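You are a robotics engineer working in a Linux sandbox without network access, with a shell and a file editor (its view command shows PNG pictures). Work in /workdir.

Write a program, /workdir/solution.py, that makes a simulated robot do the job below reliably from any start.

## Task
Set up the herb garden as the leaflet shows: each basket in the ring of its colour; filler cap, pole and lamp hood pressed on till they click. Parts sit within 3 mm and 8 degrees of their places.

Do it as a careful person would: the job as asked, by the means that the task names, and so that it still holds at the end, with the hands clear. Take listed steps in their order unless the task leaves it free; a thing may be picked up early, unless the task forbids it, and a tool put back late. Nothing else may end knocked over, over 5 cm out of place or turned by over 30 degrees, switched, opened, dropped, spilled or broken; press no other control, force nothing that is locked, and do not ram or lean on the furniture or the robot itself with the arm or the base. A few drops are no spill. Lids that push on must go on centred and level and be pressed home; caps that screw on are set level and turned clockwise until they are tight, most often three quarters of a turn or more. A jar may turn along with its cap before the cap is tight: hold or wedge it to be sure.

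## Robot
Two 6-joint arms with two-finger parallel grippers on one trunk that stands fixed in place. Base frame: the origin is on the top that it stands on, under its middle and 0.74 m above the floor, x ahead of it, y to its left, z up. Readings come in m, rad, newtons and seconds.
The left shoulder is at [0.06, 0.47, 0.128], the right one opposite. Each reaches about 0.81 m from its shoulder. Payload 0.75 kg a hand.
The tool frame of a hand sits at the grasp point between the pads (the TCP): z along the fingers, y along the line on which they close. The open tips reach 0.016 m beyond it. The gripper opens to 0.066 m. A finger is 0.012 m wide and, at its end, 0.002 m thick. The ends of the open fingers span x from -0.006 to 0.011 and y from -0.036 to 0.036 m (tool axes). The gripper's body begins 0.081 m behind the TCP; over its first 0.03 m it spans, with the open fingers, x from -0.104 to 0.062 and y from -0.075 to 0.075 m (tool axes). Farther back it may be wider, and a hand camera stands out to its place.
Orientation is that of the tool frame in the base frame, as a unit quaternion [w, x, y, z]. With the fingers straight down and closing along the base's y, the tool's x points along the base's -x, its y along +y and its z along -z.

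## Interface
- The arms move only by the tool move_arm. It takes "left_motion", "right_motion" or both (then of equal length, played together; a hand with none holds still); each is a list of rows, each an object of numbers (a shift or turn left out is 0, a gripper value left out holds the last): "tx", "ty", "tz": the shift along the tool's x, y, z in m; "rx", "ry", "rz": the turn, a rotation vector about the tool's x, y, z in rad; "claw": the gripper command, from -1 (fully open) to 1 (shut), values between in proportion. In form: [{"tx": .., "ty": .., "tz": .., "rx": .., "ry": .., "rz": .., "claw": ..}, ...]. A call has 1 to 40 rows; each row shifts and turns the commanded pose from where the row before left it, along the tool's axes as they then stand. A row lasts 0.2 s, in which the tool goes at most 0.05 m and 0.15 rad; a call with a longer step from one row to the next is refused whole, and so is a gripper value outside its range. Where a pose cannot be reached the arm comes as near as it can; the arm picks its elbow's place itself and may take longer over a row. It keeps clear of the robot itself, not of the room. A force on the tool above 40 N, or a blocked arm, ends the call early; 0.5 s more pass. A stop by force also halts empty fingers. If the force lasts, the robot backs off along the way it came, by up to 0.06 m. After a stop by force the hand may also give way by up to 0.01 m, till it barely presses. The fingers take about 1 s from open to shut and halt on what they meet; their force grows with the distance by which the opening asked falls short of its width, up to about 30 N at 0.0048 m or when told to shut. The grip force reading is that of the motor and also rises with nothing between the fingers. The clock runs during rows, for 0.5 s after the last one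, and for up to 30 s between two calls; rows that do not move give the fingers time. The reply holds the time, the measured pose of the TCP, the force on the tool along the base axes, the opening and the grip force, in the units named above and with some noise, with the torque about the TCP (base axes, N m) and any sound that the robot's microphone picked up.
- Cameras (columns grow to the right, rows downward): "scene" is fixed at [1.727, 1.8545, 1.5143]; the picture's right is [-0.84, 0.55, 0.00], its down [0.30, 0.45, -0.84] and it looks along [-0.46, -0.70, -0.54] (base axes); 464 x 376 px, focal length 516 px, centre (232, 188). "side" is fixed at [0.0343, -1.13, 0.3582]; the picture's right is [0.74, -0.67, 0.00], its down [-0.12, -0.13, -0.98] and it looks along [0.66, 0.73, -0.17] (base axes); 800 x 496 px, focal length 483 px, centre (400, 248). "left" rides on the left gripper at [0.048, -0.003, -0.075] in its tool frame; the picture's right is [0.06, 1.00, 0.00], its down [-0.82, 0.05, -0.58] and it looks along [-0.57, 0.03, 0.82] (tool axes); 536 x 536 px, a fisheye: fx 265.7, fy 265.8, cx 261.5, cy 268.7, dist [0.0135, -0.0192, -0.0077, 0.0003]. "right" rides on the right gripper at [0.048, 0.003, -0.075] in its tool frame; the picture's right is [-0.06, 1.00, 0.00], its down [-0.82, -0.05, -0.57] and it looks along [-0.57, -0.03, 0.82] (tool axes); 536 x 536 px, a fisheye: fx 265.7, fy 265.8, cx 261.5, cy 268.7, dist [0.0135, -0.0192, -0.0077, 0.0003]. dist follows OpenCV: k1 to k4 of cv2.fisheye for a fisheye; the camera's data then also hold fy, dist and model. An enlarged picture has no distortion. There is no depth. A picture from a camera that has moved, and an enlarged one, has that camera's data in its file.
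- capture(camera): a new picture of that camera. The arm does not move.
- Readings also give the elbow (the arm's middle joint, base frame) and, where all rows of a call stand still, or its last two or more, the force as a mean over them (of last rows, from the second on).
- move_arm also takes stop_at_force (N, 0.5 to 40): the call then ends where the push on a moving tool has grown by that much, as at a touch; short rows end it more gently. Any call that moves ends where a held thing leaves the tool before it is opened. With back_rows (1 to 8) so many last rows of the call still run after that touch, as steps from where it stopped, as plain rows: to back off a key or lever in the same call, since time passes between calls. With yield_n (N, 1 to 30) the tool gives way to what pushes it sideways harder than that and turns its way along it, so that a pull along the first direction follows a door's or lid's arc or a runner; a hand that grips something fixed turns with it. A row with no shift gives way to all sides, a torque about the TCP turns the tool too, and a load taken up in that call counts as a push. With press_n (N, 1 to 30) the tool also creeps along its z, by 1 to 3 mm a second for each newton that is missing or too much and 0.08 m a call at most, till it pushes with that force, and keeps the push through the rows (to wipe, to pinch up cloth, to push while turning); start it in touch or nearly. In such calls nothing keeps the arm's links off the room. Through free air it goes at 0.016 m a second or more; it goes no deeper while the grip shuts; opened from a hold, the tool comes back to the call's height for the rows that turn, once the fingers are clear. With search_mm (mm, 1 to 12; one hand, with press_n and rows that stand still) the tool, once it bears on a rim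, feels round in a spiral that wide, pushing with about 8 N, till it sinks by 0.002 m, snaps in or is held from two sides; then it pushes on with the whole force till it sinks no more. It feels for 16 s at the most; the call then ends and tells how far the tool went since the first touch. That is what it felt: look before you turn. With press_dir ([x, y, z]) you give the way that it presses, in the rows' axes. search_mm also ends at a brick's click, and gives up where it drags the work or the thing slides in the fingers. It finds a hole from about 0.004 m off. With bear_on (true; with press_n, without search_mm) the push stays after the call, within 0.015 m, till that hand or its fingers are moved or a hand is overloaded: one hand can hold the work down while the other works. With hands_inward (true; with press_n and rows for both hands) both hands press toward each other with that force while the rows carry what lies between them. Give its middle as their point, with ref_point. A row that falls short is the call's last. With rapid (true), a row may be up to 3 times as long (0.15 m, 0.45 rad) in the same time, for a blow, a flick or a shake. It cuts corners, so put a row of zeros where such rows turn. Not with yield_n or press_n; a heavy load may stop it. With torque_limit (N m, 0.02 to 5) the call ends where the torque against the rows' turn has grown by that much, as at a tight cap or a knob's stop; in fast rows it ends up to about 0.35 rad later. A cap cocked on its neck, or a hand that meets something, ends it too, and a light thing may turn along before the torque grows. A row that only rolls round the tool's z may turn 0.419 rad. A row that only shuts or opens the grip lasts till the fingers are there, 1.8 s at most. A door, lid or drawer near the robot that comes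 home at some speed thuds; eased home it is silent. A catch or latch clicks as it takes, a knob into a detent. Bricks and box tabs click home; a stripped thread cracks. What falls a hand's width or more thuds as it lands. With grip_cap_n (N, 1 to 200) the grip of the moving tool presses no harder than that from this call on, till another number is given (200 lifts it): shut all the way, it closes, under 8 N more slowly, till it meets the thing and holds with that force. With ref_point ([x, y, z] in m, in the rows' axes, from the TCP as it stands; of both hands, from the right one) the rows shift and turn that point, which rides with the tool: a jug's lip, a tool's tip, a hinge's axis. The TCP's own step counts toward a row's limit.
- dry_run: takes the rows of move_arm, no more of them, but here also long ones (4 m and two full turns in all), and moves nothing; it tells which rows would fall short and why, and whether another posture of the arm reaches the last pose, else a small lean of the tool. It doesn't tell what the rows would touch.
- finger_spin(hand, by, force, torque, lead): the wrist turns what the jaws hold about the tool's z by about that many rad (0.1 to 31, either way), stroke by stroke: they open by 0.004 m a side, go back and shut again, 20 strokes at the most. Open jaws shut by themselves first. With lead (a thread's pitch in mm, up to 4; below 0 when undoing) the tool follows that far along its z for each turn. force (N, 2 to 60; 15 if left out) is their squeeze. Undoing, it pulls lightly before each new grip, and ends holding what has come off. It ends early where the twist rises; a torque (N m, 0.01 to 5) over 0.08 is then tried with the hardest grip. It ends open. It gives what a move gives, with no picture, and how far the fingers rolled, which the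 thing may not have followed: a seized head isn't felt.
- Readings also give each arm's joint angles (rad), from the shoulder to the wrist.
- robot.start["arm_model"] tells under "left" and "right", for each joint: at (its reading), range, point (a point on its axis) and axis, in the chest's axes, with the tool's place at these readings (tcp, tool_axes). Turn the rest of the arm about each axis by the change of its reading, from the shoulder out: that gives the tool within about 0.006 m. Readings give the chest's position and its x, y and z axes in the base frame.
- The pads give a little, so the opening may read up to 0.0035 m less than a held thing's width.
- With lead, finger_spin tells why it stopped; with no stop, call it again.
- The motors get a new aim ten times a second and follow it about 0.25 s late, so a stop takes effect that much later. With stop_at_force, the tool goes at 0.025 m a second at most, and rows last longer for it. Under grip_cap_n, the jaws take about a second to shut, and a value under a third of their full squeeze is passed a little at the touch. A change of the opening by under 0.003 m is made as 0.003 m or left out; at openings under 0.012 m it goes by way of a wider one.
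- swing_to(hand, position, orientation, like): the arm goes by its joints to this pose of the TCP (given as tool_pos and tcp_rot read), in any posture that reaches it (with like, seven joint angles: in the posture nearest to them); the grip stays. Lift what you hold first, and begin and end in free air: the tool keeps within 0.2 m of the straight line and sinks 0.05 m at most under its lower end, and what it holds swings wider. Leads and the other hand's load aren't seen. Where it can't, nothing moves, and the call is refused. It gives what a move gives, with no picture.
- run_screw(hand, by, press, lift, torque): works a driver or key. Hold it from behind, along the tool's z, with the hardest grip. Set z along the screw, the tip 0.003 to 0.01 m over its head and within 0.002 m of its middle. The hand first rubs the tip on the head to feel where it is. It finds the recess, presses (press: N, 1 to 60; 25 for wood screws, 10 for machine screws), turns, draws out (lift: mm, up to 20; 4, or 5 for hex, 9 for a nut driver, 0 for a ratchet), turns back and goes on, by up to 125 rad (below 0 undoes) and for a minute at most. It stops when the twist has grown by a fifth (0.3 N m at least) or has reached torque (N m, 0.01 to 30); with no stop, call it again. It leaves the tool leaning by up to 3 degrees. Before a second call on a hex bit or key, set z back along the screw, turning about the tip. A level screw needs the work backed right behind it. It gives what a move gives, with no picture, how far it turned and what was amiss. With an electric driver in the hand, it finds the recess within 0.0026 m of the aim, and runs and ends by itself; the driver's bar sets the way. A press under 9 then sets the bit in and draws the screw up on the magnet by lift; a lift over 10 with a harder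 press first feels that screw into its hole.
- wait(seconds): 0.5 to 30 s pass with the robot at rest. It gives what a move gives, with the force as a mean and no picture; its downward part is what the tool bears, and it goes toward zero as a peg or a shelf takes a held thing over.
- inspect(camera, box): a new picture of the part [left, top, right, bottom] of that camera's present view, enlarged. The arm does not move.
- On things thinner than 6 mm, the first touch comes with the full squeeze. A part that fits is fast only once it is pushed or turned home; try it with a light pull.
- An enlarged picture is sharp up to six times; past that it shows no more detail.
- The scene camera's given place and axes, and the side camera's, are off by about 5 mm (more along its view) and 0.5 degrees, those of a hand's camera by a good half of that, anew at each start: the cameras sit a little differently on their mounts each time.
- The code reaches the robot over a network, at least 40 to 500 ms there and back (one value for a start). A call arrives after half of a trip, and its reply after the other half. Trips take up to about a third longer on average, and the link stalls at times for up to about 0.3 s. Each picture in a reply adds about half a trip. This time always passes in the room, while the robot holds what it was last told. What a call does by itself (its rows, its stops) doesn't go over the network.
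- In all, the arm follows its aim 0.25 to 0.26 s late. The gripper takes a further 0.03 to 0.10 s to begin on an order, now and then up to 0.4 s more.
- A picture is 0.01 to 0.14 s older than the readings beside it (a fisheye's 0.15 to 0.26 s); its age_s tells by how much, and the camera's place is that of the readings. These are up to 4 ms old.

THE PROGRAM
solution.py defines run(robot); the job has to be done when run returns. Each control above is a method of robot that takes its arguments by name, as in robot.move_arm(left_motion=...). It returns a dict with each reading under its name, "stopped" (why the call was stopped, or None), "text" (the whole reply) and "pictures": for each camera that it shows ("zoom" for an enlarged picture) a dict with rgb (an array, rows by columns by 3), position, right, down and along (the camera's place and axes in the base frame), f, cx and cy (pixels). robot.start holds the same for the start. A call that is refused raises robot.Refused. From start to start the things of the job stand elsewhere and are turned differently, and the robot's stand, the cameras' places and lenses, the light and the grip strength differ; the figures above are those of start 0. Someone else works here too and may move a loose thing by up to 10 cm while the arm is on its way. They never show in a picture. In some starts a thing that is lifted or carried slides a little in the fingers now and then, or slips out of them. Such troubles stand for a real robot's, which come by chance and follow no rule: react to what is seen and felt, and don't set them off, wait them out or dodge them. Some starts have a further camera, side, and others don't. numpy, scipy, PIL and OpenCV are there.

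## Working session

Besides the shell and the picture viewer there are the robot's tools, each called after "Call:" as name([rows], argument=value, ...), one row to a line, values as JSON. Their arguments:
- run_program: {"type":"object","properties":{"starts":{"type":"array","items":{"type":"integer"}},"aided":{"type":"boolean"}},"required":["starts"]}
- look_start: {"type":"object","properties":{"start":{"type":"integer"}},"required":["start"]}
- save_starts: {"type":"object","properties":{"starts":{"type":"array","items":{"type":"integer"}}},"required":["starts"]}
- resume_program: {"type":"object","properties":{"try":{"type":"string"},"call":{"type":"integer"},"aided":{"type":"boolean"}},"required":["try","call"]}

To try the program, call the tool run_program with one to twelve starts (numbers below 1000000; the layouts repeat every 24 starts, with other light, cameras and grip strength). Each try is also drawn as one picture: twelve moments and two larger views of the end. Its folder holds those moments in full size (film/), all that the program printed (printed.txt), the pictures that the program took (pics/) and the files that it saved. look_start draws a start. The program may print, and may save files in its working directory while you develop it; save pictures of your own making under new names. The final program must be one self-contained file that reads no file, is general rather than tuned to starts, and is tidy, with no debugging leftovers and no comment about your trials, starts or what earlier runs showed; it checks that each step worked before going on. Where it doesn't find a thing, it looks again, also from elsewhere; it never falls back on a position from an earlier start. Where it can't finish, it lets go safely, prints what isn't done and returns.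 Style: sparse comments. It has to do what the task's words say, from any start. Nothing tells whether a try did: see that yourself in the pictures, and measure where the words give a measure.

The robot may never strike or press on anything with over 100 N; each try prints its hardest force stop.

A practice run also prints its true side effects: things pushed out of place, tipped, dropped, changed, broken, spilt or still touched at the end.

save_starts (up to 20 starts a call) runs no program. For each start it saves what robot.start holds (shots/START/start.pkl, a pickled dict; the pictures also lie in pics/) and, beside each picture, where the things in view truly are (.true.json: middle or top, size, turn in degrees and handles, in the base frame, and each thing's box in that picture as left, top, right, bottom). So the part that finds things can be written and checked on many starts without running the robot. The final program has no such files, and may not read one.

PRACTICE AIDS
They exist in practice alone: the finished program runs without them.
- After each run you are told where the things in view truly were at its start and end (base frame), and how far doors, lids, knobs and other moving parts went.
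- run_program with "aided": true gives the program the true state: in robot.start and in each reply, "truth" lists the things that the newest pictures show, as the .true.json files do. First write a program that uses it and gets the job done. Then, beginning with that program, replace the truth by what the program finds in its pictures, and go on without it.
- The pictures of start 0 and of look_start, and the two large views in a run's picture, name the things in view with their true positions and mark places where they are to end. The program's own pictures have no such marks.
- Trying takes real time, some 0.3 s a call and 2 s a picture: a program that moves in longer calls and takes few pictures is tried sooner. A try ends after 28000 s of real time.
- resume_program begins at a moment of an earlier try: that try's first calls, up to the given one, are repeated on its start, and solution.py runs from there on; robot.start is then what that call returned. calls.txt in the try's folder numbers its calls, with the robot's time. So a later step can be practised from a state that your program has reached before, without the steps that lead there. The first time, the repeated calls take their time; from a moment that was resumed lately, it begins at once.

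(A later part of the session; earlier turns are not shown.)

```bash
cd /workdir && cat src/p3_models.py src/p4_arm.py
```

```text
# ---------------------------------------------------------------- the parts

TRAY = 0.004
HUES = {"green": (-0.6, 1, -0.4), "yellow": (0.5, 0.5, -1), "red": (1, -0.5, -0.5),
        "purple": (0.45, -1, 0.55), "blue": (-1, 0, 1)}
PAINTS = {"green": (67, 139, 71), "yellow": (206, 167, 49), "red": (168, 63, 51),
          "purple": (126, 80, 143), "blue": (57, 106, 165)}
TANK_PAINT = np.array([208, 200, 189])
RINGS = {"green": (-0.09, -0.0283, 0), "yellow": (0, -0.0283, 0), "red": (0.09, -0.0283, 0),
         "purple": (-0.045, 0.0298, 0), "blue": (0.045, 0.0298, 0)}
FILLER = np.array([0.11, 0.034, 0])
SOCKET = np.array([0, 0.077, 0.075])
PINCH = np.array([0.003, 0, 0.008])
TIP = np.array([0.003, 0, 0.016])
TILTS = [*range(0, 55, 5), 65, 80, 90, 105, 125, 135, -15, -30, -40, -50, -65, -90, -125, -135]


def pinches(point, width, headings, tilts):
    """Tool poses that pinch a point of a part, each with the width between the fingers."""
    return [(shift(point) @ pointing(*np.radians([heading, tilt])) @ shift(-PINCH), width)
            for tilt in tilts for heading in headings]


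class Shape:
    """A kind of part.

    contours: convex solids whose outline shows, each with its tint and number of samples
    details, underside: further edges, from above and from below; brinks: edges that show only where they hide a drop
    shade: the height under which edges are of no use
    turns: the symmetry, 0 if round; rest: its height when it stands loose
    falls: the axis and the angle by which it may lie toppled
    """

    def __init__(self, contours, grips, squeeze, paint=None, details=(), underside=(), brinks=(), bulk=None,
                 shade=-1.0, turns=0, rest=TRAY, falls=(), milky=False):
        self.contours, self.details, self.underside, self.brinks = contours, details, underside, brinks
        self.grips, self.widths = (np.array(a) for a in zip(*grips))
        self.squeeze, self.paint, self.shade, self.turns, self.milky = squeeze, paint, shade, turns, milky
        self.spins = turn(2, np.linspace(0, 2 * PI, turns or 24, endpoint=False))
        self.solids = bulk or [solid for solid, _, _ in contours]
        self.hulls = [hull(solid) for solid in self.solids]
        corners = np.concatenate(self.solids)
        self.size, self.height = norm(corners[:, :2], axis=1).max(), corners[:, 2].max()
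        self.core = (self.solids[0].min(0) + self.solids[0].max(0)) / 2
        self.cloud = np.concatenate([cloud(solid) for solid in self.solids])
        self.stances = [shift(0, 0, rest)] + [self.tipped(*fall) for fall in falls]

    def tipped(self, axis, angle):
        T = turn(axis, np.radians(angle)) @ shift(0, 0, -self.height / 2)
        return raised(T, TRAY / 2 - apply(T, np.concatenate(self.solids))[:, 2].min())

    def edges(self, eye):
        near = [e[((eye - e[:, 0]) * e[:, 2]).sum(1) < 0] for e in self.brinks]
        faces = [e for e in self.details if eye[2] > e[0, 0, 2] or not self.contours]
        e = np.concatenate([*outline(self.contours, eye), *near, *(self.underside if eye[2] < 0 else ()), *faces])
        return e[(e[:, 0, 2] > self.shade) | (eye[2] < 0)]

    def rough(self, eye):
        if not self.contours:
            e = self.edges(eye)
            return e[::len(e) // 56]
        e = np.concatenate(outline(self.contours, eye, 80 / sum(n for _, _, n in self.contours)))
        if self.milky:
            e[:, 3] = BRIGHT
        return e[(e[:, 0, 2] > self.shade) | (eye[2] < 0)]

    def twisted(self, M):
        return abs(wrap(self.turns * yaw_of(M))) / max(self.turns, 1)

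    def apart(self, A, B):
        """How far the part moves from pose A to pose B, apart from its symmetry."""
        M = inv(A) @ B
        return max(norm(M[:3, 3]), norm(apply(M, self.height * EZ) - self.height * EZ), self.twisted(M) * self.size)

    def doubt(self, pose, across, up=0.0015, lean=0.01):
        """The covariance of a part that rests about at this pose."""
        size = self.size if upright(pose) else max(self.size, self.height / 2)
        yaw = min(0.25, across / size) if self.turns or not upright(pose) else 1e-4
        return carried(spread(across, across, up, lean, lean, yaw), shift(-apply(pose, self.height / 2 * EZ)) @ pose)

    def coloured(self, rgb):
        if self.paint is None:
            return np.ones(rgb.shape[:-1], bool)
        seen, usual = (rgb + 1).sum(-1), sum(self.paint)
        cast, hue = (rgb + 1) / seen[..., None] - BRIGHT, np.array(self.paint) / usual - BRIGHT
        vivid = np.clip(cast @ hue / (hue @ hue), 0.7, 1.7)
        alike = norm(cast - vivid[..., None] * hue, axis=-1) < 0.03 + 7 / usual + 0.1 * norm(hue)
        return alike & (0.25 * usual < seen) & (seen < 2.2 * usual)


def cloud(solid):
    """Points that fill a solid well enough to check its way."""
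    low, high = solid.min(0), solid.max(0)
    points = grid(*[np.linspace(a, b, int((b - a) / 0.025) + 2) for a, b in zip(low, high)])
    inner, corners = points[(points @ FACETS.T < hull(solid) + 0.002).all(1)], solid[(solid @ FACETS.T).argmax(0)]
    return np.unique(np.concatenate([inner, corners]).round(3), axis=0)


def tank_shape():
    socket = block(0.0165, 0.0645, 0.0895, 0, 0.075)
    walls = [block(0.135, y - 0.002, y + 0.002, 0, 0.075) for y in (-0.0605, 0.0605)]
    ends = [block(0.002, -0.0625, 0.0625, 0, 0.075) + x * EX for x in (-0.133, 0.133)]
    grips = pinches((0, 0.079, 0.066), 0.033, (90, 270), (0, 15))
    for x, y in grid([-0.1, -0.05, 0.05, 0.1], [-0.061, 0.061]).tolist() + [(0, -0.061)]:
        grips += pinches((x, y, 0.062), 0.003, (0, 180), (0, 15))
    for x in (-0.1335, 0.1335):
        grips += pinches((x, 0, 0.062), 0.003, (90, 270), (0, 15))
    return Shape([(block(0.135, -0.0625, 0.0625, 0, 0.075, 0.007), WHITE, 175), (socket, WHITE, 45)], grips, 40,
                 details=[frame(SOCKET, 0.0125, 0.0085, -BRIGHT, 4)],
                 brinks=[frame(0.075 * EZ, 0.1318, 0.0593, BRIGHT, 20, -1)],
                 bulk=walls + ends + [socket, block(0.0265, -0.0205, 0.0205, 0, 0.012)], shade=0.025, turns=1, rest=0)


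def deck_shape():
    details = [circle(FILLER, 0.0097, ANY, 12)]
    for colour, at in RINGS.items():
        details += [circle(at, 0.0291, HUES[colour], 36), circle(at, 0.0153, HUES[colour], 18, -1)]
    return Shape([], pinches((0, 0.02, 0.0115), 0.006, (90, 270), range(-20, 53, 4)), 40, details=details,
                 bulk=[block(0.135, -0.0625, 0.0625, -0.004, 0), block(0.003, 0.012, 0.048, 0, 0.016)],
                 turns=1, rest=TRAY + 0.012)


def hood_shape():
    slits = [line((s * 0.035, y + t * 0.001, 0.014), (s * 0.085, y + t * 0.001, 0.014), t * EY, -BRIGHT, 3, 0.15)
             for s in (-1, 1) for y in -0.07 + 0.008 * np.arange(-2, 3) for t in (-1, 1)]
    contours = [(block(0.1095, -0.1065, -0.0335, 0, 0.014, 0.004, 0.003), WHITE, 126),
                (block(0.0145, -0.0115, 0.0115, 0, 0.03), WHITE, 28),
                (block(0.006, -0.095, -0.0115, 0.002, 0.028), WHITE, 46)]
    return Shape(contours, pinches((0, -0.055, 0.0245), 0.012, [270], range(-20, 45, 5)), 40,
                 details=slits, shade=0.005, turns=1)


def pole_shape():
    tenon = np.concatenate([block(0.008, -0.005, 0.005, 0.137, 0.159), block(0.006, -0.003, 0.003, 0.159, 0.162)])
    grips = pinches((0, 0, 0.127), 0.022, [90], TILTS) + pinches((0, 0, 0.127), 0.014, [0], TILTS)
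    creases = [line((x, y, 0.03), (x, y, 0.137), (-x, -y, 0), ANY, 24)
               for x, y in grid([-0.011, 0.011], [-0.007, 0.007])]
    return Shape([(block(0.011, -0.007, 0.007, 0, 0.137), ANY, 70), (tenon, -BRIGHT, 70)], grips, 40,
                 brinks=[frame(0.137 * EZ, 0.011, 0.007, ANY, 10, -1), *creases], shade=0.026, turns=2,
                 falls=[(0, 90), (1, 90)])


def pump_shape():
    contours = [(block(0.022, -0.016, 0.016, 0, 0.03, 0.0025, 0.0025), -BRIGHT, 82),
                (lathe((0.004, 0.03), (0.004, 0.042), n=12), -BRIGHT, 18)]
    grips = pinches((0, 0, 0.0245), 0.032, [0], TILTS) + pinches((0, 0, 0.0245), 0.044, [90], TILTS)
    return Shape(contours, grips, 25, (51, 48, 44), turns=2, falls=[(0, 90), (1, 90)])


def socket_shape():
    details = [frame(ZERO, 0.0125, 0.0085, -BRIGHT, 8), frame(ZERO, 0.0165, 0.0125, BRIGHT, 8)]
    return Shape([], pinches(ZERO, 0.033, [90], [0]), 0, details=details,
                 bulk=[block(0.0165, -0.0125, 0.0125, -0.075, 0)], turns=2)


def round_shape(profiles, tint, holds, squeeze, paint, falls, **more):
    """A turned part. holds: the height and the width at which it is pinched, and others for when it is upside down."""
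    sizes = [norm(np.ptp(lathe(*profile), axis=0)) for profile in profiles]
    contours = [(lathe(*profile), tint, 100 * size / sum(sizes)) for profile, size in zip(profiles, sizes)]
    grips = [grip for (height, width), tilts in zip(holds, (TILTS, (125, 135, -125, -135)))
             for grip in pinches((0, 0, height), width, [0], tilts)]
    return Shape(contours, grips, squeeze, paint, falls=[(1, angle) for angle in falls], **more)


TANK, DECK, HOOD = tank_shape(), deck_shape(), hood_shape()
POLE, PUMP, MOUTH = pole_shape(), pump_shape(), socket_shape()
BASKETS = {colour: round_shape([[(0.02, 0.034), (0.02, 0.044)], [(0.0104, 0), (0.015, 0.034)]], HUES[colour],
                               [(0.043, 0.039), (0.02, 0.026)], 12, PAINTS[colour], (74, 90, 180), shade=0.014,
                               details=[circle((0, 0, 0.044), 0.014, HUES[colour], 48, -1)]) for colour in HUES}
CONE = round_shape([[(0.007, 0), (0.0105, 0.034), (0.0105, 0.05)]], -BRIGHT,
                   [(0.044, 0.021), (0.02, 0.018)], 6, (67, 51, 38), (86, 180), shade=0.014)
DOME = round_shape([[(0.0232, 0), (0.0232, 0.0245), (0.0147, 0.034)]], ANY,
                   [(0.017, 0.046)], 9, (142, 141, 127), (180, 90), milky=True)
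CAP = round_shape([[(0.014, 0.008), (0.014, 0.02), (0.012, 0.022)], [(0.009, 0), (0.009, 0.008)]], WHITE,
                  [(0.018, 0.028), (0.011, 0.028)], 20, (218, 210, 196), (180, 90, 58), shade=0.007,
                  underside=[circle(ZERO, 0.009, ANY, 36)])
# Turned over like this, these parts have much the same outline from above.
UPTURNED = {DOME: shift(0, 0, 0.0245) @ turn(1, PI), CAP: shift(0, 0, 0.03) @ turn(1, PI)}


def finger_edges(gap):
    e = []
    for s in (-1, 1):
        y = s * gap / 2
        e += [line((-0.0015, y, 0.0154), (-0.0124, y, -0.05), (-1, -s, 0), -BRIGHT, 24, 0.03),
              line((-0.0015, y, 0.0154), (0.0083, y, 0.0154), (0, -s, 1), -BRIGHT, 10, 0.15),
              line((0.0083, y + s * 0.0018, 0.0154), (0.0174, y + s * 0.0105, -0.02), (1, s, 0), -BRIGHT, 20, 0.05)]
    return np.concatenate(e)


def finger_solids(gap):
    blade = [(-0.0015, 0, 0.0154), (0.0083, 0, 0.0154), (0.0083, 0.002, 0.0154), (-0.0015, 0.002, 0.0154),
             (-0.014, 0, -0.06), (-0.014, 0.02, -0.06), (0.025, 0, -0.05), (0.025, 0.019, -0.05)]
    knuckle = [(x, y, z) for x, z in ((0.023, -0.04), (0.031, -0.048), (0.031, -0.06), (-0.005, -0.075))
               for y in (0, 0.024)]
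    return [(np.array(p) + [0, gap / 2, 0]) * [1, s, 1] for s in (-1, 1) for p in (blade, knuckle)]


def finger_balls(gap):
    """Balls (x, y, z, radius) that cover the fingers."""
    up, across, out, side = grid(np.linspace(0, 1, 9) ** 1.3, np.linspace(0, 1, 4), [0, 1], [-1, 1]).T
    x = (1 - across) * (-0.004 - 0.012 * up) + across * (0.009 + 0.021 * up)
    return np.c_[x, side * (gap / 2 + out * (0.003 + 0.02 * up)), 0.016 - 0.074 * up, 0.002 * up]


BODY = np.concatenate([
    grid([-0.01, 0.01], np.linspace(-0.063, 0.063, 8), [-0.088], [0.018]),
    grid([-0.015, 0.015], np.linspace(-0.045, 0.045, 5), [-0.068], [0.016]),
    grid([0.035, 0.053], [-0.008, 0.008], [-0.084, -0.105], [0.016]),
    grid([-0.04, -0.067, -0.094], [-0.016, 0.016], [-0.11, -0.13], [0.022]),
    grid([0], [0], [-0.125, -0.16, -0.2], [0.045])])


# ---------------------------------------------------------------- moving an arm

OPEN, HOVER, REACH = 0.066, 0.045, 0.592
FRICTION = np.array([4.7, 11.5, 10.0, 4.0, 3.3, 6.0]) / 1000


def sag(q):
    upper, fore, hand = levers(q)
    outer = fore + 0.4 * hand
    return np.array([0, 0.047 * upper + 0.035 * outer, 0.031 * outer, 0, 0.035 * hand, 0])


def within_limits(q, margin=0.08):
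    return ((q > LOWEST + margin) & (q < HIGHEST - margin)).all(-1)


def within_reach(side, T):
    w = wrist_of(side, T)
    span = np.sqrt(max(REACH ** 2 - w[2] ** 2, 0.01))
    return shift(*(w[:2] * min(0, span / norm(w[:2]) - 1)), 0) @ T


def opening(width):
    return min(OPEN, max(width + 0.015, 0.024))


def eased(n):
    return (1 - np.cos(PI * np.arange(1, n + 1) / n)) / 2


def row_of(step):
    return dict(zip(("tx", "ty", "tz", "rx", "ry", "rz"), map(float, step)))


class Setback(Exception):
    """Something did not work out, and is worth another try."""


class Stuck(Exception):
    """The job cannot be finished."""


class Arm:
    """Moves the true tool pose. The command leads each soft joint by its sag and its friction."""

    def __init__(self, robot, side, survey):
        self.robot, self.side, self.survey = robot, side, survey
        self.aim = None
        self.bias, self.way, self.friction = np.zeros(6), np.zeros(6), FRICTION
        self.clicks = 0
        self.load = self.hold = self.home = self.taken = None
        self.width, self.gain = 0.0, np.ones(3)
        self.hear(robot.start)

    def hear(self, reply):
        q = np.array(reply[self.side + "_joint angles"])[[0, 1, 3, 4, 5, 6]]
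        P = forward(self.side, q + np.vstack([np.zeros(6), 1e-6 * np.eye(6)]))[:, :3, 3]
        J = (P[1:] - P[0]).T / 1e-6
        self.q = q + J.T @ np.linalg.solve(J @ J.T + 0.04 * np.eye(3), reply[self.side + "_tool_pos"] - P[0])
        self.gap = reply[self.side + "_finger_gap"]
        self.clicks += any(sound in reply["text"].lower() for sound in ("click", "snap"))
        self.stopped, self.short = reply.get("stopped"), "out of reach" in reply["text"]

    @property
    def pose(self):
        return self.survey.tool(self.side, self.q)

    @property
    def holding(self):
        return self.gap > max(0.4 * self.width, self.width - 0.0035)

    def joints(self, T):
        return np.clip(self.survey.joints(self.side, T), LOWEST, HIGHEST)

    def send(self, rows, **options):
        self.hear(self.robot.move_arm(**{self.side + "_motion": rows}, **options))
        if self.stopped or self.short:
            self.aim = None

    def check(self):
        if self.load and not self.holding:
            self.aim = None
            raise Setback(f"the {self.load.name} has slipped")

    def sync(self):
        """Gives an absolute command, so that the rows start from a known pose."""
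        q = self.q - sag(self.q) - self.bias
        T = forward(self.side, q)
        x, y, z, w = Rotation.from_matrix(T[:3, :3]).as_quat().tolist()
        try:
            self.hear(self.robot.swing_to(hand=self.side, position=T[:3, 3].tolist(), orientation=[w, x, y, z],
                                          like=np.insert(q, 2, 0).tolist()))
        except self.robot.Refused:
            if self.aim is not None:
                return
        self.aim, self.way = T, np.zeros(6)

    def follow(self, path, gap=None, free=True, **options):
        """Leads the joints through a list of readings, a row for each."""
        if self.aim is None:
            self.sync()
        start, q, aim, command = self.q, self.q, self.aim, backward(self.side, self.aim)
        rows = []
        for goal in path:
            moves = np.abs(goal - q) > 0.0007
            self.way = np.where(moves, np.sign(goal - q), self.way)
            q = np.where(moves, goal, q)
            command = np.where(moves, q - sag(q) - self.bias + self.friction * self.way, command)
            end = forward(self.side, command)
            step = untwist(inv(aim) @ end)
            for left in range(int(max(norm(step[:3]) / 0.049, norm(step[3:]) / 0.148)) + 1, 0, -1):
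                step = untwist(inv(aim) @ end) / left
                rows.append(row_of(step))
                aim = aim @ twist(step)
        if gap is not None:
            rows[0]["claw"] = float(1 - 2 * gap / OPEN)
        self.aim = aim
        for i in range(0, len(rows), 40):
            self.check()
            self.send(rows[i:i + 40], **options)
            if self.stopped:
                raise Setback(f"the {self.side} arm was stopped: {self.stopped}")
        if free and np.abs(self.q - q).max() > 0.04:
            dbg("ASTRAY", self.q - q)  #D
            self.aim = None
        elif free:
            miss = (np.abs(q - start) > 0.002) * np.clip(self.q - q, -0.01, 0.01)
            self.bias += 0.15 * miss
            self.friction = np.clip(self.friction - 0.15 * miss * self.way, 0.2 * FRICTION, 2 * FRICTION)

    def glide(self, T, speed=0.12, **options):
        """A straight line."""
        start = self.pose
        d = untwist(inv(start) @ T)
        n = int(max(norm(d[:3]) / speed, norm(d[3:]) / 0.4) / 0.2) + 2
        self.follow(self.joints(start @ twist(eased(n)[:, None] * d)), **options)

    def sweep(self, goal, **options):
        """Joint by joint to these readings, through free air."""
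        path = forward(self.side, np.linspace(self.q, goal, 9))
        d = untwist(inv(path[:-1]) @ path[1:])
        n = int(max(norm(d[:, :3], axis=1).sum() / 0.03, norm(d[:, 3:], axis=1).sum() / 0.095)) + 2
        self.follow(self.q + eased(n)[:, None] * (goal - self.q), **options)

    def trim(self, T, point, tolerance=0.0005):
        """Brings a point of the tool over its place at T. The last bit is left to the wrist, which sticks least."""
        def miss(poses):
            return np.c_[(T - poses)[:, :2] @ np.r_[point, 1], 0.03 * wrap(yaw_of(T @ inv(poses)))]

        for attempt in range(9):
            q = self.q + np.vstack([np.zeros(6), 1e-4 * np.eye(6)[3:]])
            m, high = miss(self.survey.tool(self.side, q)), (self.pose - T)[2, 3]
            dbg("   trim", m[0] * 1e3, high * 1e3)  #D
            if attempt < 3 and (norm(m[0, :2]) > max(0.004, tolerance) or high < -0.004):
                self.glide(raised(T, max(0.0, high - 0.002)))
            elif norm(m[0]) < tolerance + 0.0003 * max(0, attempt - 2):
                return
            else:
                step = np.linalg.solve((m[0] - m[1:]).T / 1e-4, m[0])
                self.follow([self.q + np.r_[0, 0, 0, np.clip(step, -0.04, 0.04)]] * 2)
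        raise Setback(f"the {self.side} hand does not get to its place")

    def sink(self, depth):
        self.glide(raised(self.pose, -depth), 0.04, free=False)

    def rise(self, height=HOVER):
        self.glide(within_reach(self.side, raised(self.pose, height)), 0.08)

    def grip(self, gap, **options):
        self.send([{"claw": float(1 - 2 * gap / OPEN)}], **options)

    def push(self, force):
        """Presses straight down with this force, and eases off again."""
        self.send([{"tz": 0.0}] * 15, press_n=force, press_dir=(-self.pose[2, :3]).tolist())
        dbg("  pushed", force, self.pose[:3, 3], self.robot.last[self.side + "_contact_force"])  #D
        self.aim = None

    def rest(self, seconds=0.5):
        self.hear(self.robot.wait(seconds=seconds))

    def look(self):
        self.rest()
        self.check()
        shot = Shot(self.robot.capture(camera=self.side)["pictures"][self.side])
        shot.side, shot.q, shot.gap = self.side, self.q, self.gap
        shot.rgb *= self.gain
        return shot.behind([apply(inv(self.survey.mount(self.side)), solid) for solid in finger_solids(self.gap)])


def mount_of(start, side):
    w, x, y, z = start[side + "_tcp_rot"]
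    tool = shift(start[side + "_tool_pos"])
    tool[:3, :3] = Rotation.from_quat([x, y, z, w]).as_matrix()
    return inv(tool) @ Shot(start["pictures"][side]).read
```

```bash
cd /workdir && cat src/p5_scene.py
```

```text
# ---------------------------------------------------------------- what stands where

LEAFLET = [hull(block(0.02, -0.12, 0.3, 0, 0.28 - 0.06 * k) + (0.12 + 0.0375 * k) * EX) for k in range(5)]
PARKED = {"right": (0.36, -0.48, 0.24, 0, 5), "left": (0.36, 0.46, 0.26, 0, 5)}


def posture(x, y, z, heading, tilt):
    return shift(x, y, z) @ pointing(*np.radians([heading, tilt]))


class Thing:
    """A part; it rides with its base, which is an arm, another thing or None."""

    def __init__(self, name, shape, local, base=None):
        self.name, self.shape, self.local, self.base = name, shape, local, base
        self.mark, self.lost = None, False

    @property
    def pose(self):
        return self.local if self.base is None else self.base.pose @ self.local

    @property
    def steady(self):
        """The pose, levelled if the part stands upright."""
        T = self.pose
        if lean_of(T) < min(0.1, 0.004 / max(self.shape.size, self.shape.height / 2)):
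            middle = shift(0, 0, self.shape.height / 2)
            return levelled(T @ middle) @ inv(middle)
        return T

    @property
    def centre(self):
        return apply(self.pose, self.shape.core)

    def put(self, pose, base):
        self.base, self.local = base, pose if base is None else inv(base.pose) @ pose

    def move(self, pose):
        """Takes along whatever the thing is built on."""
        if isinstance(self.base, Thing):
            self.base.move(pose @ inv(self.local))
        else:
            self.put(pose, self.base)


class Scene:
    """Keeps track of the things by sight, and takes the arms past them."""

    def __init__(self, robot):
        self.survey = Survey({side: mount_of(robot.start, side) for side in SIDE})
        self.arms = {side: Arm(robot, side, self.survey) for side in SIDE}
        self.things = []

    def fit(self, shot, shape, pose, cov, itself=None):
        camera = self.survey.camera(shot)
        guess = inv(camera) @ pose
        shot.blockers = []
        for thing in self.things:
            M = inv(thing.pose) @ camera
            way = apply(M, np.linspace(0, 1, 12)[:, None] * guess[:3, 3])
            near = norm(way[:, :2], axis=1).min() < shape.size + thing.shape.size + shape.height
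            if near and thing is not itself and not thing.lost:
                shot.blockers += [(M, extent) for extent in thing.shape.hulls]
        fit = settle(shot, shape, guess, cov)
        fit.pose = camera @ fit.T
        fit.good = fit.support > 0.6 and fit.share > 0.12
        fit.painted = shape.coloured(fit.colours).mean() > 0.5
        if itself: dbg("  fit", itself.name, fit.support, fit.share, (untwist(inv(pose) @ fit.pose) * 1e3).round(1)); keep(shot, fit, itself)  #D
        return fit

    def vacant(self, point):
        return not any((FACETS @ apply(inv(thing.pose), point) < extent + 0.002).all()
                       for thing in self.things if not thing.lost for extent in thing.shape.hulls)

    def agree(self, shots, shape, pose, cov):
        """Fits a part to one shot after the other; gives how well they agree on it, and its pose."""
        supports = []
        for shot in shots:
            fit = self.fit(shot, shape, pose, cov)
            painted = fit.share > 0.4 and fit.painted
            if not supports and not (fit.good and painted):
                return 0.0, pose
            if fit.share > 0.4:
                supports.append(fit.support * (1 if painted else 0.7))
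            if fit.good:
                pose, cov = fit.pose, 0.1 * cov + 4 * fit.cov
        if not supports or not self.vacant(apply(pose, shape.core)):
            return 0.0, pose
        return np.mean(sorted(supports)[-3:]) - 0.1 * (len(supports) < 2), pose

    def discover(self, shots, shape, centre, half, stance, lean=0.01):
        """The places at which the shots agree on such a part, as scores and poses, best first."""
        found = []
        for shot in shots:
            for T in search(shot, self.survey.camera(shot), shape, centre, half, stance):
                if not any(score > 0.7 and shape.apart(T, other) < 0.008 for score, other in found):
                    order = [shot] + [other for other in shots if other is not shot]
                    found.append(self.agree(order, shape, T, shape.doubt(T, 0.003, 0.003, lean)))
        best = []
        for score, T in sorted(found, key=lambda f: -f[0]):
            core = apply(T, shape.core)
            sunk = core[2] < apply(stance, shape.core)[2] - 0.007
            alone = all(norm(core - apply(other, shape.core)) > 1.5 * shape.size for _, other in best)
            if score > 0.66 and alone and not sunk:
                dbg("  found", score, T[:3, 3], np.degrees(yaw_of(T)), lean_of(T))  #D
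                best.append((score, T))
        return best

    def landmark(self, shot, name, shape, centre, half):
        """Finds a large part with a camera that may not be calibrated yet."""
        poses = search(shot, self.survey.camera(shot), shape, centre, half, shape.stances[0])[:4]
        fits = [self.fit(shot, shape, T, spread(0.008, 0.008, 0.015, 0.06, 0.06, 0.08)) for T in poses]
        fit = max(fits, key=lambda f: f.support * min(f.share, 0.7), default=None)
        dbg("  landmark", name, [(round(float(f.support), 2), round(f.share, 2)) for f in fits])  #D
        if fit and fit.support > 0.68 and fit.share > 0.55:
            thing = Thing(name, shape, levelled(fit.pose, shape.stances[0][2, 3]))
            thing.mark = self.survey.add_mark(thing.pose)
            self.survey.add(shot, thing.mark, fit)
            return thing

    def learn(self, shot, thing):
        """Calibrates by a thing that has kept its place since it got its mark."""
        T, cov = self.survey.expect(shot, thing.mark)
        fit = self.fit(shot, thing.shape, self.survey.camera(shot) @ T, cov, thing)
        off = untwist(inv(T) @ fit.T)
        dbg("  learn", off @ inv(cov + fit.cov) @ off)  #D
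        if fit.support > 0.65 and fit.share > 0.3 and off @ inv(cov + fit.cov) @ off < 80:
            self.survey.add(shot, thing.mark, fit)
        thing.move(self.survey.mark(thing.mark))

    def learn_fingers(self, shot):
        shot = shot.bare()
        T, cov = self.survey.expect(shot, None)
        poses = T @ shift(grid(*[np.linspace(-0.006, 0.006, 13)] * 3))
        e = finger_edges(shot.gap)
        fit = Fit(shot, lambda eye: e, T, cov, (6, 4, 3, 2), poses[scan(shot, lambda eye: e, poses, 0.001).argmax()])
        dbg("  fingers", fit.support)  #D
        if fit.support > 0.7:
            self.survey.add(shot, None, fit)

    def balance(self, arm, shots, tank):
        """Evens out a camera's colour cast and brightness by the white of the tank."""
        fits = [self.fit(shot, TANK, tank.pose, TANK.doubt(tank.pose, 0.003), tank) for shot in shots]
        colours = [fit.colours for fit in fits if fit.good]
        if colours:
            arm.gain = np.clip(TANK_PAINT / np.median(np.concatenate(colours), 0), 0.75, 1.4)
            dbg("  gain", arm.gain)  #D
            for shot in shots:
                shot.rgb *= arm.gain

    def room(self, arm, poses, gap, touch=(), laden=False):
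        """For each tool pose the least distance from the arm to anything; the fingers may touch what is listed."""
        q = arm.joints(poses)
        fingers = finger_balls(gap)
        balls = np.concatenate([fingers, BODY])
        if laden:
            balls = np.concatenate([balls, np.pad(apply(arm.load.local, arm.load.shape.cloud), ((0, 0), (0, 1)))])
        wrist, elbow = apply(poses, [-HAND * EZ]), elbow_of(arm.side, q)[:, None]
        along = np.linspace(0, 1, 7)[:, None]
        P = np.concatenate([apply(poses, balls[:, :3]), wrist + along * (elbow - wrist),
                            elbow + along * (SHOULDER[arm.side] - elbow)], 1)
        radius = np.broadcast_to(np.r_[balls[:, 3], np.full(14, 0.045)], P.shape[:2])
        room = P[..., 2] - radius - TRAY
        room[:, :len(fingers)] += 0.012 * bool(touch)
        others = [(thing.pose, thing.shape.hulls, thing in touch) for thing in self.things
                  if thing is not arm.load and not thing.lost]
        for pose, hulls, spared in others + [(np.eye(4), LEAFLET, False)]:
            bounds = np.max(hulls, 0)
            low, high = -bounds[[8, 12, -1]], bounds[[0, 4, -2]]
            near = P[..., 2] - radius < pose[2, 3] + norm(np.maximum(high, -low) * pose[2, :3], 1) + 0.03
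            near[:, :len(fingers)] &= not spared
            L = apply(inv(pose), P[near])
            close = np.maximum(low - L, L - high).max(1) < radius[near] + 0.03
            near[near] = close
            if close.any():
                along_facets = L[close] @ FACETS.T
                distance = np.min([(along_facets - extent).max(1) for extent in hulls], 0)
                room[near] = np.minimum(room[near], distance - radius[near])
        return np.minimum(room.min(1), 0.03)

    def comfort(self, arm, poses, gap, touch, rise):
        """Rates tool poses that are to be reached from above; well under zero they are of no use."""
        q, reach = arm.joints(poses), norm(wrist_of(arm.side, raised(poses, 0.5 * rise)), axis=1)
        tilt = PI - lean_of(poses)
        score = np.full(len(poses), -1.0)
        fine = (reach < REACH) & (tilt < 0.98) & within_limits(q)
        fine &= within_limits(arm.joints(raised(poses, rise)), 0.01)
        if fine.any():
            room = np.min([self.room(arm, raised(poses[fine], f * rise), gap, touch) for f in (0, 0.3, 1)], 0)
            stretch, roll, slant = np.maximum(reach - 0.565, 0), np.abs(q[:, 5]), np.abs(poses[:, 2, 1])
            awkward = 12 * stretch + 0.2 * tilt + 0.05 * roll + 4 * slant
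            score[fine] = np.minimum(room, 0.012) * np.exp(-np.sign(room) * awkward[fine])
        return score

    def vantages(self, arm, point, distance, swings=(0,), tilts=(15,)):
        """Free tool poses from which the hand's camera sees the point; swings turn them off the arm's own heading."""
        aim = self.survey.mount(arm.side)[:3, 3] + distance * unit(np.array([-0.22, 0, 1]))
        heading = np.arctan2(*(point - SHOULDER[arm.side])[1::-1])
        found = []
        for swing in swings:
            wished = [raised(shift(point) @ pointing(heading + swing, np.radians(tilt)) @ shift(-aim), rise)
                      for rise in (0, 0.03, 0.06, 0.1) for tilt in tilts]
            poses = np.array([within_reach(arm.side, T) for T in wished])
            fine = within_limits(arm.joints(poses)) & (self.room(arm, poses, OPEN) > 0.02)
            cost = norm((poses - wished)[:, :3, 3], axis=1) + 0.04 * np.arange(len(poses)) / len(tilts)
            if fine.any():
                found.append(poses[np.argmin(np.where(fine, cost, 9))])
        return found

    def travel(self, arm, goal, gap=None):
        """Takes the tool to a pose, over whatever is in the way."""
        arm.sync()
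        start, width = arm.pose, max(arm.gap, gap or 0)
        best = None
        for rises in sorted(itertools.product((0, 0.04, 0.09, 0.15), repeat=2), key=sum):
            stops = [raised(T, rise) for T, rise in zip((start, goal), rises) if rise] + [goal]
            stops = np.array([arm.q] + [arm.joints(within_reach(arm.side, T)) for T in stops])
            q = np.concatenate([np.linspace(a, b, int(np.abs(b - a).max() / 0.05) + 3)
                                for a, b in zip(stops, stops[1:])])
            poses = self.survey.tool(arm.side, q)
            room = self.room(arm, poses, width, laden=arm.load is not None)
            gone = np.r_[0, np.cumsum(norm(np.diff(poses[:, :3, 3], axis=0), axis=1))]
            wanted = np.minimum(0.025, np.minimum(room[0] + 0.4 * gone, room[-1] + 0.4 * (gone[-1] - gone)))
            lack = (wanted - room).max() + 3 * max(0, (np.minimum(wanted, 0.004) - room).max())
            if best is None or lack < best[0] - 0.002:
                best = lack, stops, rises
            if lack < 0.003:
                break
        dbg("  travel", goal[:3, 3], best[0], best[2])  #D
        for k, stop in enumerate(best[1][1:]):
            arm.sweep(stop, gap=gap if k == len(best[1]) - 2 else None)

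    def view(self, arm, pose):
        self.travel(arm, pose, OPEN)
        return arm.look()

    def park(self, arm):
        if norm((arm.pose - posture(*PARKED[arm.side]))[:3, 3]) > 0.04:
            self.travel(arm, posture(*PARKED[arm.side]), OPEN)

    def other(self, arm):
        return self.arms["left" if arm.side == "right" else "right"]

    def make_way(self, arm):
        if not self.other(arm).load:
            self.park(self.other(arm))
```

```bash
cd /workdir && cat src/p6_hands.py
```

```text
# ---------------------------------------------------------------- handling the parts

ROOMY, USABLE = 0.001, -0.002


class Seat:
    """Where a part belongs on its base. It engages at entry above that place and is let go at drop.

    aside: where the part is held first, for a view of the seat; knob: where it is pressed to click
    """

    def __init__(self, shape, base, local, entry, drop, aside=(0, 0, 0.025), knob=None):
        self.shape, self.base, self.local, self.entry, self.drop = shape, base, local, entry, drop
        self.aside, self.knob = aside, knob
        self.part, self.clicked = None, False

    @property
    def pose(self):
        return self.local if self.base is None else levelled(self.base.pose @ self.local)

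    @property
    def loose(self):
        return raised(self.pose, self.drop)

    @property
    def done(self):
        return self.part is not None and (self.knob is None or self.clicked)

    def holds(self, pose, across=0.003, up=0.0035):
        M, middle = inv(self.pose) @ pose, self.shape.height / 2 * EZ
        off = apply(M, middle) - middle
        if norm(off) < .02: dbg("  holds", (off * 1e3).round(1), lean_of(M), self.shape.twisted(M))  #D
        askew = max(lean_of(M), self.shape.twisted(M)) > min(np.radians(8), 1.5 * up / self.shape.size)
        return norm(off[:2]) < across and abs(off[2]) < up and not askew

    def reject(self, why):
        """The part counts as lost, so that it is looked for afresh."""
        thing, self.part = self.part, None
        thing.put(thing.pose, None)
        thing.lost = True
        raise Setback(f"the {thing.name} {why}")


class Hands(Scene):
    tank = deck = None

    @property
    def garden(self):
        """The part by which the tank, with all that is on it, is best seen."""
        return self.deck if self.deck.base is self.tank else self.tank

    def track(self, shot, thing, doubt=0.004, share=0.2):
        """Makes sure of a standing thing's place, if that share of it is in view; it may have been moved."""
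        pose = thing.steady
        if thing is self.tank:
            thing = self.garden
            pose = levelled(self.tank.pose, 0) @ inv(self.tank.pose) @ thing.pose
        fit = self.fit(shot, thing.shape, pose, thing.shape.doubt(pose, doubt), thing)
        if fit.good and fit.share > 0.6 * share:
            thing.move(fit.pose)
        elif fit.share > share and not (thing.shape.paint and fit.support > 0.45 and fit.painted):
            thing.lost = True
            raise Setback(f"the {thing.name} is not where it was")

    def spot(self, shot, thing, cov):
        """Corrects a thing's pose on its base, if it shows about there."""
        fit = self.fit(shot, thing.shape, thing.pose, cov, thing)
        if fit.good:
            thing.put(fit.pose, thing.base)
        return fit.good

    def feel(self, shot, arm):
        """Follows how the load lies in the fingers."""
        thing = arm.load

        def within(*play):
            cov = carried(spread(*play), shift(-PINCH) @ arm.hold)
            return self.fit(shot, thing.shape, arm.pose @ arm.hold, cov, thing)

        fit = within(0.001, 0.0005, 0.0005, 0.015, 0.04, 0.015)
        if fit.support < 0.8:
            slid = [within(s, 0.001, s, 0.03, 40 * s, 0.03) for s in (0.003, 0.007)]
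            wide = max(slid, key=lambda f: f.support * f.good)
            if wide.good and wide.support > fit.support + 0.1:
                fit, arm.hold = wide, inv(arm.pose) @ wide.pose
        if fit.good:
            thing.put(fit.pose, arm)

    def ease(self, arm, shape, pose, touch, rise):
        """Rates each grip of a part at this pose, under each spin that leaves the part looking the same."""
        poses = pose @ shape.spins[:, None] @ shape.grips
        score = np.empty(poses.shape[:2])
        for width in set(shape.widths):
            some = shape.widths == width
            rated = self.comfort(arm, poses[:, some].reshape(-1, 4, 4), opening(width), touch, rise)
            score[:, some] = rated.reshape(len(poses), -1)
        return score

    def grasp(self, arm, thing, k, spin=0):
        grip, width = thing.shape.spins[spin] @ thing.shape.grips[k], thing.shape.widths[k]
        self.make_way(arm)
        self.travel(arm, raised(thing.steady @ grip, HOVER), opening(width))
        shot = arm.look()
        self.track(shot, thing)
        for other in self.things:
            if other.base is None and other is not thing and norm(other.centre - thing.centre) < 0.13:
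                self.track(shot, other, share=0.7)
        arm.trim(raised(thing.steady @ grip, HOVER), PINCH, 0.004)
        arm.glide(thing.steady @ grip, 0.06)
        self.track(arm.look(), thing, 0.002)
        target = thing.steady @ grip
        dbg("  at grasp", (untwist(inv(target) @ arm.pose) * 1e3).round(1), (arm.pose - target)[2, 3] * 1e3)  #D
        if abs((arm.pose - target)[2, 3]) > 0.002:
            arm.glide(target, 0.03)
        arm.trim(target, PINCH, 0.001)
        arm.grip(0, grip_cap_n=thing.shape.squeeze)
        dbg("  gap", arm.gap, width)  #D
        if not max(width - 0.005, 0.001) < arm.gap < width + 0.004:
            thing.lost = True
            raise Setback(f"the {thing.name} is not between the fingers")
        arm.home, arm.taken = Seat(thing.shape, None, thing.steady, 0.025, 0.002), arm.pose
        arm.load, arm.width = thing, arm.gap
        thing.put(thing.steady, arm)
        thing.local[1, 3] -= apply(thing.local, apply(grip, PINCH))[1]
        arm.hold = thing.local

    def release(self, arm, pose, base=None):
        thing, arm.load = arm.load, None
        thing.put(pose, None)
        arm.grip(opening(arm.width))
        arm.rise()
        thing.put(pose, base)

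    def sight(self, arm, seat, doubt):
        """Looks at the load and at where it is to go."""
        shot = arm.look()
        if seat.base and arm.load is not self.deck:
            self.track(shot, self.tank, doubt)
            if seat.base.shape in (MOUTH, POLE):
                self.spot(shot, seat.base, seat.base.shape.doubt(seat.base.pose, 0.0015))
        self.feel(shot, arm)
        if seat.base and arm.load is self.deck:
            self.watch(self.other(arm))

    def watch(self, arm):
        """The deck hides the tank from the hand that holds it, so the other hand measures the one against the other."""
        tank, deck, s = self.tank, self.deck, SIDE[arm.side]
        shot = self.view(arm, shift(tank.pose[:3, 3]) @ posture(-0.02, -0.17 * s, 0.22, 85 * s, 30))
        self.track(shot, tank, 0.005)
        fit = self.fit(shot, DECK, deck.pose, DECK.doubt(deck.pose, 0.004, 0.004, 0.02), deck)
        if fit.good:
            tank.move(levelled(deck.pose) @ inv(levelled(fit.pose)) @ tank.pose)

    def place(self, arm, seat):
        thing, spins = arm.load, arm.load.shape.spins
        for _ in range(3):
            places = seat.loose @ spins @ inv(thing.local)
            score = self.comfort(arm, places, opening(arm.width), [seat.base or self.deck], seat.entry + 0.01)
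            if score.max() < 2 * USABLE:
                raise Setback(f"the {thing.name} lies badly in the fingers")
            spin = spins[score.argmax()]

            def over(height):
                return raised(seat.pose, height) @ spin @ inv(thing.local)

            self.travel(arm, shift(seat.aside) @ over(seat.entry + 0.008))
            self.sight(arm, seat, 0.005)
            arm.glide(over(seat.entry + 0.011), 0.06)
            self.sight(arm, seat, 0.002)
            arm.trim(over(seat.entry + 0.011), thing.local[:3, 3], 0.0015)
            arm.sink(max(0.002, (thing.pose - seat.pose)[2, 3] - seat.entry - 0.005))
            arm.trim(over(seat.entry + 0.005), thing.local[:3, 3])
            for _ in range(2):
                high = (thing.pose - seat.pose)[2, 3] - seat.drop
                if high > 0.0015:
                    arm.sink(high)
                dbg("  at place", (untwist(inv(seat.pose @ spin) @ thing.pose) * 1e3).round(1))  #D
            self.feel(arm.look(), arm)
            if seat.holds(thing.pose, 0.0045, max(seat.drop + 0.004, 0.5 * seat.entry)):
                return self.release(arm, seat.pose, seat.base)
            dbg("BLOCKED", thing.name)  #D
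            arm.rise(seat.entry + 0.01)
            self.feel(arm.look(), arm)
        raise Setback(f"the {thing.name} does not go in")

    def carry(self, arm, thing, k, spin, seat):
        dbg("carry", arm.side, thing.name, thing.pose[:3, 3], lean_of(thing.pose), "grip", k, "to", seat.pose[:3, 3])  #D
        self.grasp(arm, thing, k, spin)
        arm.rise()
        self.feel(arm.look(), arm)
        self.place(arm, seat)

    def sits(self, shot, seat):
        """Whether the shot shows the part in its seat."""
        thing = seat.part
        if thing is not self.deck:
            self.track(shot, self.tank, 0.002)
        fit = self.fit(shot, thing.shape, seat.pose, thing.shape.doubt(seat.pose, 0.0015, 0.001, 0.03), thing)
        return fit.good and seat.holds(fit.pose) and fit.painted

    def confirm(self, arm, seat, shot):
        """Measures a part against its seat; in doubt, from other sides too."""
        if self.sits(shot, seat):
            return
        dbg("DOUBT", seat.part.name)  #D
        ayes = 0
        for pose in self.vantages(arm, seat.part.centre, 0.17, (0, 0.9, -0.9), (20, 10, 30)):
            ayes += self.sits(self.view(arm, pose), seat)
            if ayes == 2:
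                return
        seat.reject("does not sit right")

    def press(self, arm, seat):
        """Pushes a part home with the shut fingertips, harder and harder till it clicks."""
        thing, shot = seat.part, arm.look()
        self.track(shot, self.tank, 0.002)
        self.spot(shot, thing, thing.shape.doubt(thing.pose, 0.002, 0.2 * seat.entry, 0.03))
        knob = apply(thing.pose, seat.knob)
        thing.put(seat.pose, seat.base)
        if norm((knob - apply(seat.pose, seat.knob))[:2]) > 0.007:
            self.confirm(arm, seat, shot)
            knob = apply(seat.pose, seat.knob)
        headings = yaw_of(seat.pose) + np.linspace(0, 2 * PI, 2 if thing is self.pole else 24, endpoint=False)
        poses = shift(knob) @ pointing(*grid(headings, np.radians([0, 7, 14, 21])).T) @ shift(-TIP)
        score = self.comfort(arm, poses, 0, [thing], 0.02)
        if score.max() < USABLE:
            raise Setback(f"the {thing.name} is out of reach")
        target = raised(poses[score.argmax()], 0.005 * np.sin(lean_of(poses[score.argmax()])))
        dbg("  press tilt", np.degrees(lean_of(target)), score.max())  #D
        self.travel(arm, raised(target, 0.012), 0)
        arm.grip(0, grip_cap_n=25)
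        arm.trim(raised(target, 0.012), TIP, 0.001)
        clicks = arm.clicks
        arm.sink((arm.pose - target)[2, 3])
        for force in (12, 21, 30):
            if arm.clicks == clicks:
                arm.push(force)
        seat.clicked = arm.clicks > clicks
        dbg("PRESSED", thing.name, seat.clicked, (apply(arm.pose, TIP) - apply(seat.pose, seat.knob)) * 1e3)  #D
        arm.rise()
        arm.grip(OPEN)
        if not seat.clicked:
            seat.reject("did not click")

    def drag(self, goal, pivot):
        """The left hand slides the tank, taking new hold as often as its reach asks; it is turned at the pivot."""
        arm, tank = self.arms["left"], self.tank
        for _ in range(6):
            way = tank_way(levelled(tank.pose, 0), goal, pivot)
            if len(way) < 3:
                return
            reached = []
            for grip, width in zip(TANK.grips, TANK.widths):
                poses = way @ grip
                fine = (norm(wrist_of("left", poses), axis=1) < REACH - 0.008) & within_limits(arm.joints(poses))
                easy = self.comfort(arm, poses[:1], opening(width), [tank], HOVER)[0]
                by_wall = width < 0.01
                usable = easy > 0.001 and by_wall == (self.garden is tank)
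                reached.append((np.argmin(np.r_[fine, False]) * usable, easy - 0.05 * norm(grip[:2, 3])))
            k = max(range(len(reached)), key=reached.__getitem__)
            n = reached[k][0]
            dbg("drag", tank.pose[:2, 3], np.degrees(yaw_of(tank.pose)), "grip", k, TANK.grips[k][:3, 3], np.array(reached[k]), len(way))  #D
            if n < 2 and len(way) < 8:
                return
            if n < 2:
                raise Stuck("the tank is out of reach")
            self.grasp(arm, tank, k)
            self.release(arm, slide(arm, way[:n]))
            for pose in self.vantages(arm, tank.pose[:3, 3], 0.3):
                self.track(self.view(arm, pose), tank, 0.008)
        raise Setback("the tank does not come to its place")


def slide(arm, way):
    """Leads the held tank along a way, and gives its pose at the end.

    In a turn it trails by as much as it prises the fingers apart; the hand then keeps its middle clear of the trays.
    """
    n, grip = len(way), inv(way[0]) @ arm.pose
    at = eased(n + 2) * (n - 1)
    steps = np.array([blend(way[int(f)], way[min(int(f) + 1, n - 1)], f % 1) for f in at])
    lead = np.clip(0.2 * wrap(yaw_of(way[-1]) - yaw_of(way[0])), -0.07, 0.07)
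    poses = steps @ grip
    poses[:, :3, :3] = (turn(2, lead * np.minimum(at / 6, 1)) @ poses)[:, :3, :3]
    for part in np.array_split(np.arange(len(at)), n // 6 + 1):
        trail = np.sign(lead) * np.clip((arm.gap - arm.width - 0.0005) / 0.0155, 0, 0.4)
        trailing = steps[part] @ shift(grip[:3, 3]) @ turn(2, -trail) @ shift(-grip[:3, 3])
        back = shift((steps[part] - trailing)[:, :3, 3] * EY)
        path = arm.joints(back @ poses[part])
        arm.follow(path, free=False)
    lag = np.clip(path[-1] - arm.q, -0.04, 0.04)
    arm.follow(path[-1] + 0.8 * eased(4)[:, None] * lag, free=False)
    return back[-1] @ trailing[-1]


def tank_way(start, goal, pivot):
    twisted = wrap(yaw_of(goal) - yaw_of(start))
    stops = [np.r_[start[:2, 3], 0], np.r_[goal[:2, 3], twisted]]
    if norm((stops[1] - stops[0]) / [0.018, 0.018, 0.12]) < 1:
        return start[None]
    if abs(twisted) > 0.4:
        stops[1:1] = np.r_[pivot[:2, 3], 0], np.r_[pivot[:2, 3], twisted]
    legs = [np.linspace(a, b, int(norm((b - a) / [0.008, 0.008, 0.06])) + 1, endpoint=False)
            for a, b in zip(stops, stops[1:])]
    return np.array([flat(x, y, 0, yaw_of(start) + a) for x, y, a in np.concatenate(legs + [stops[-1:]])])
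```

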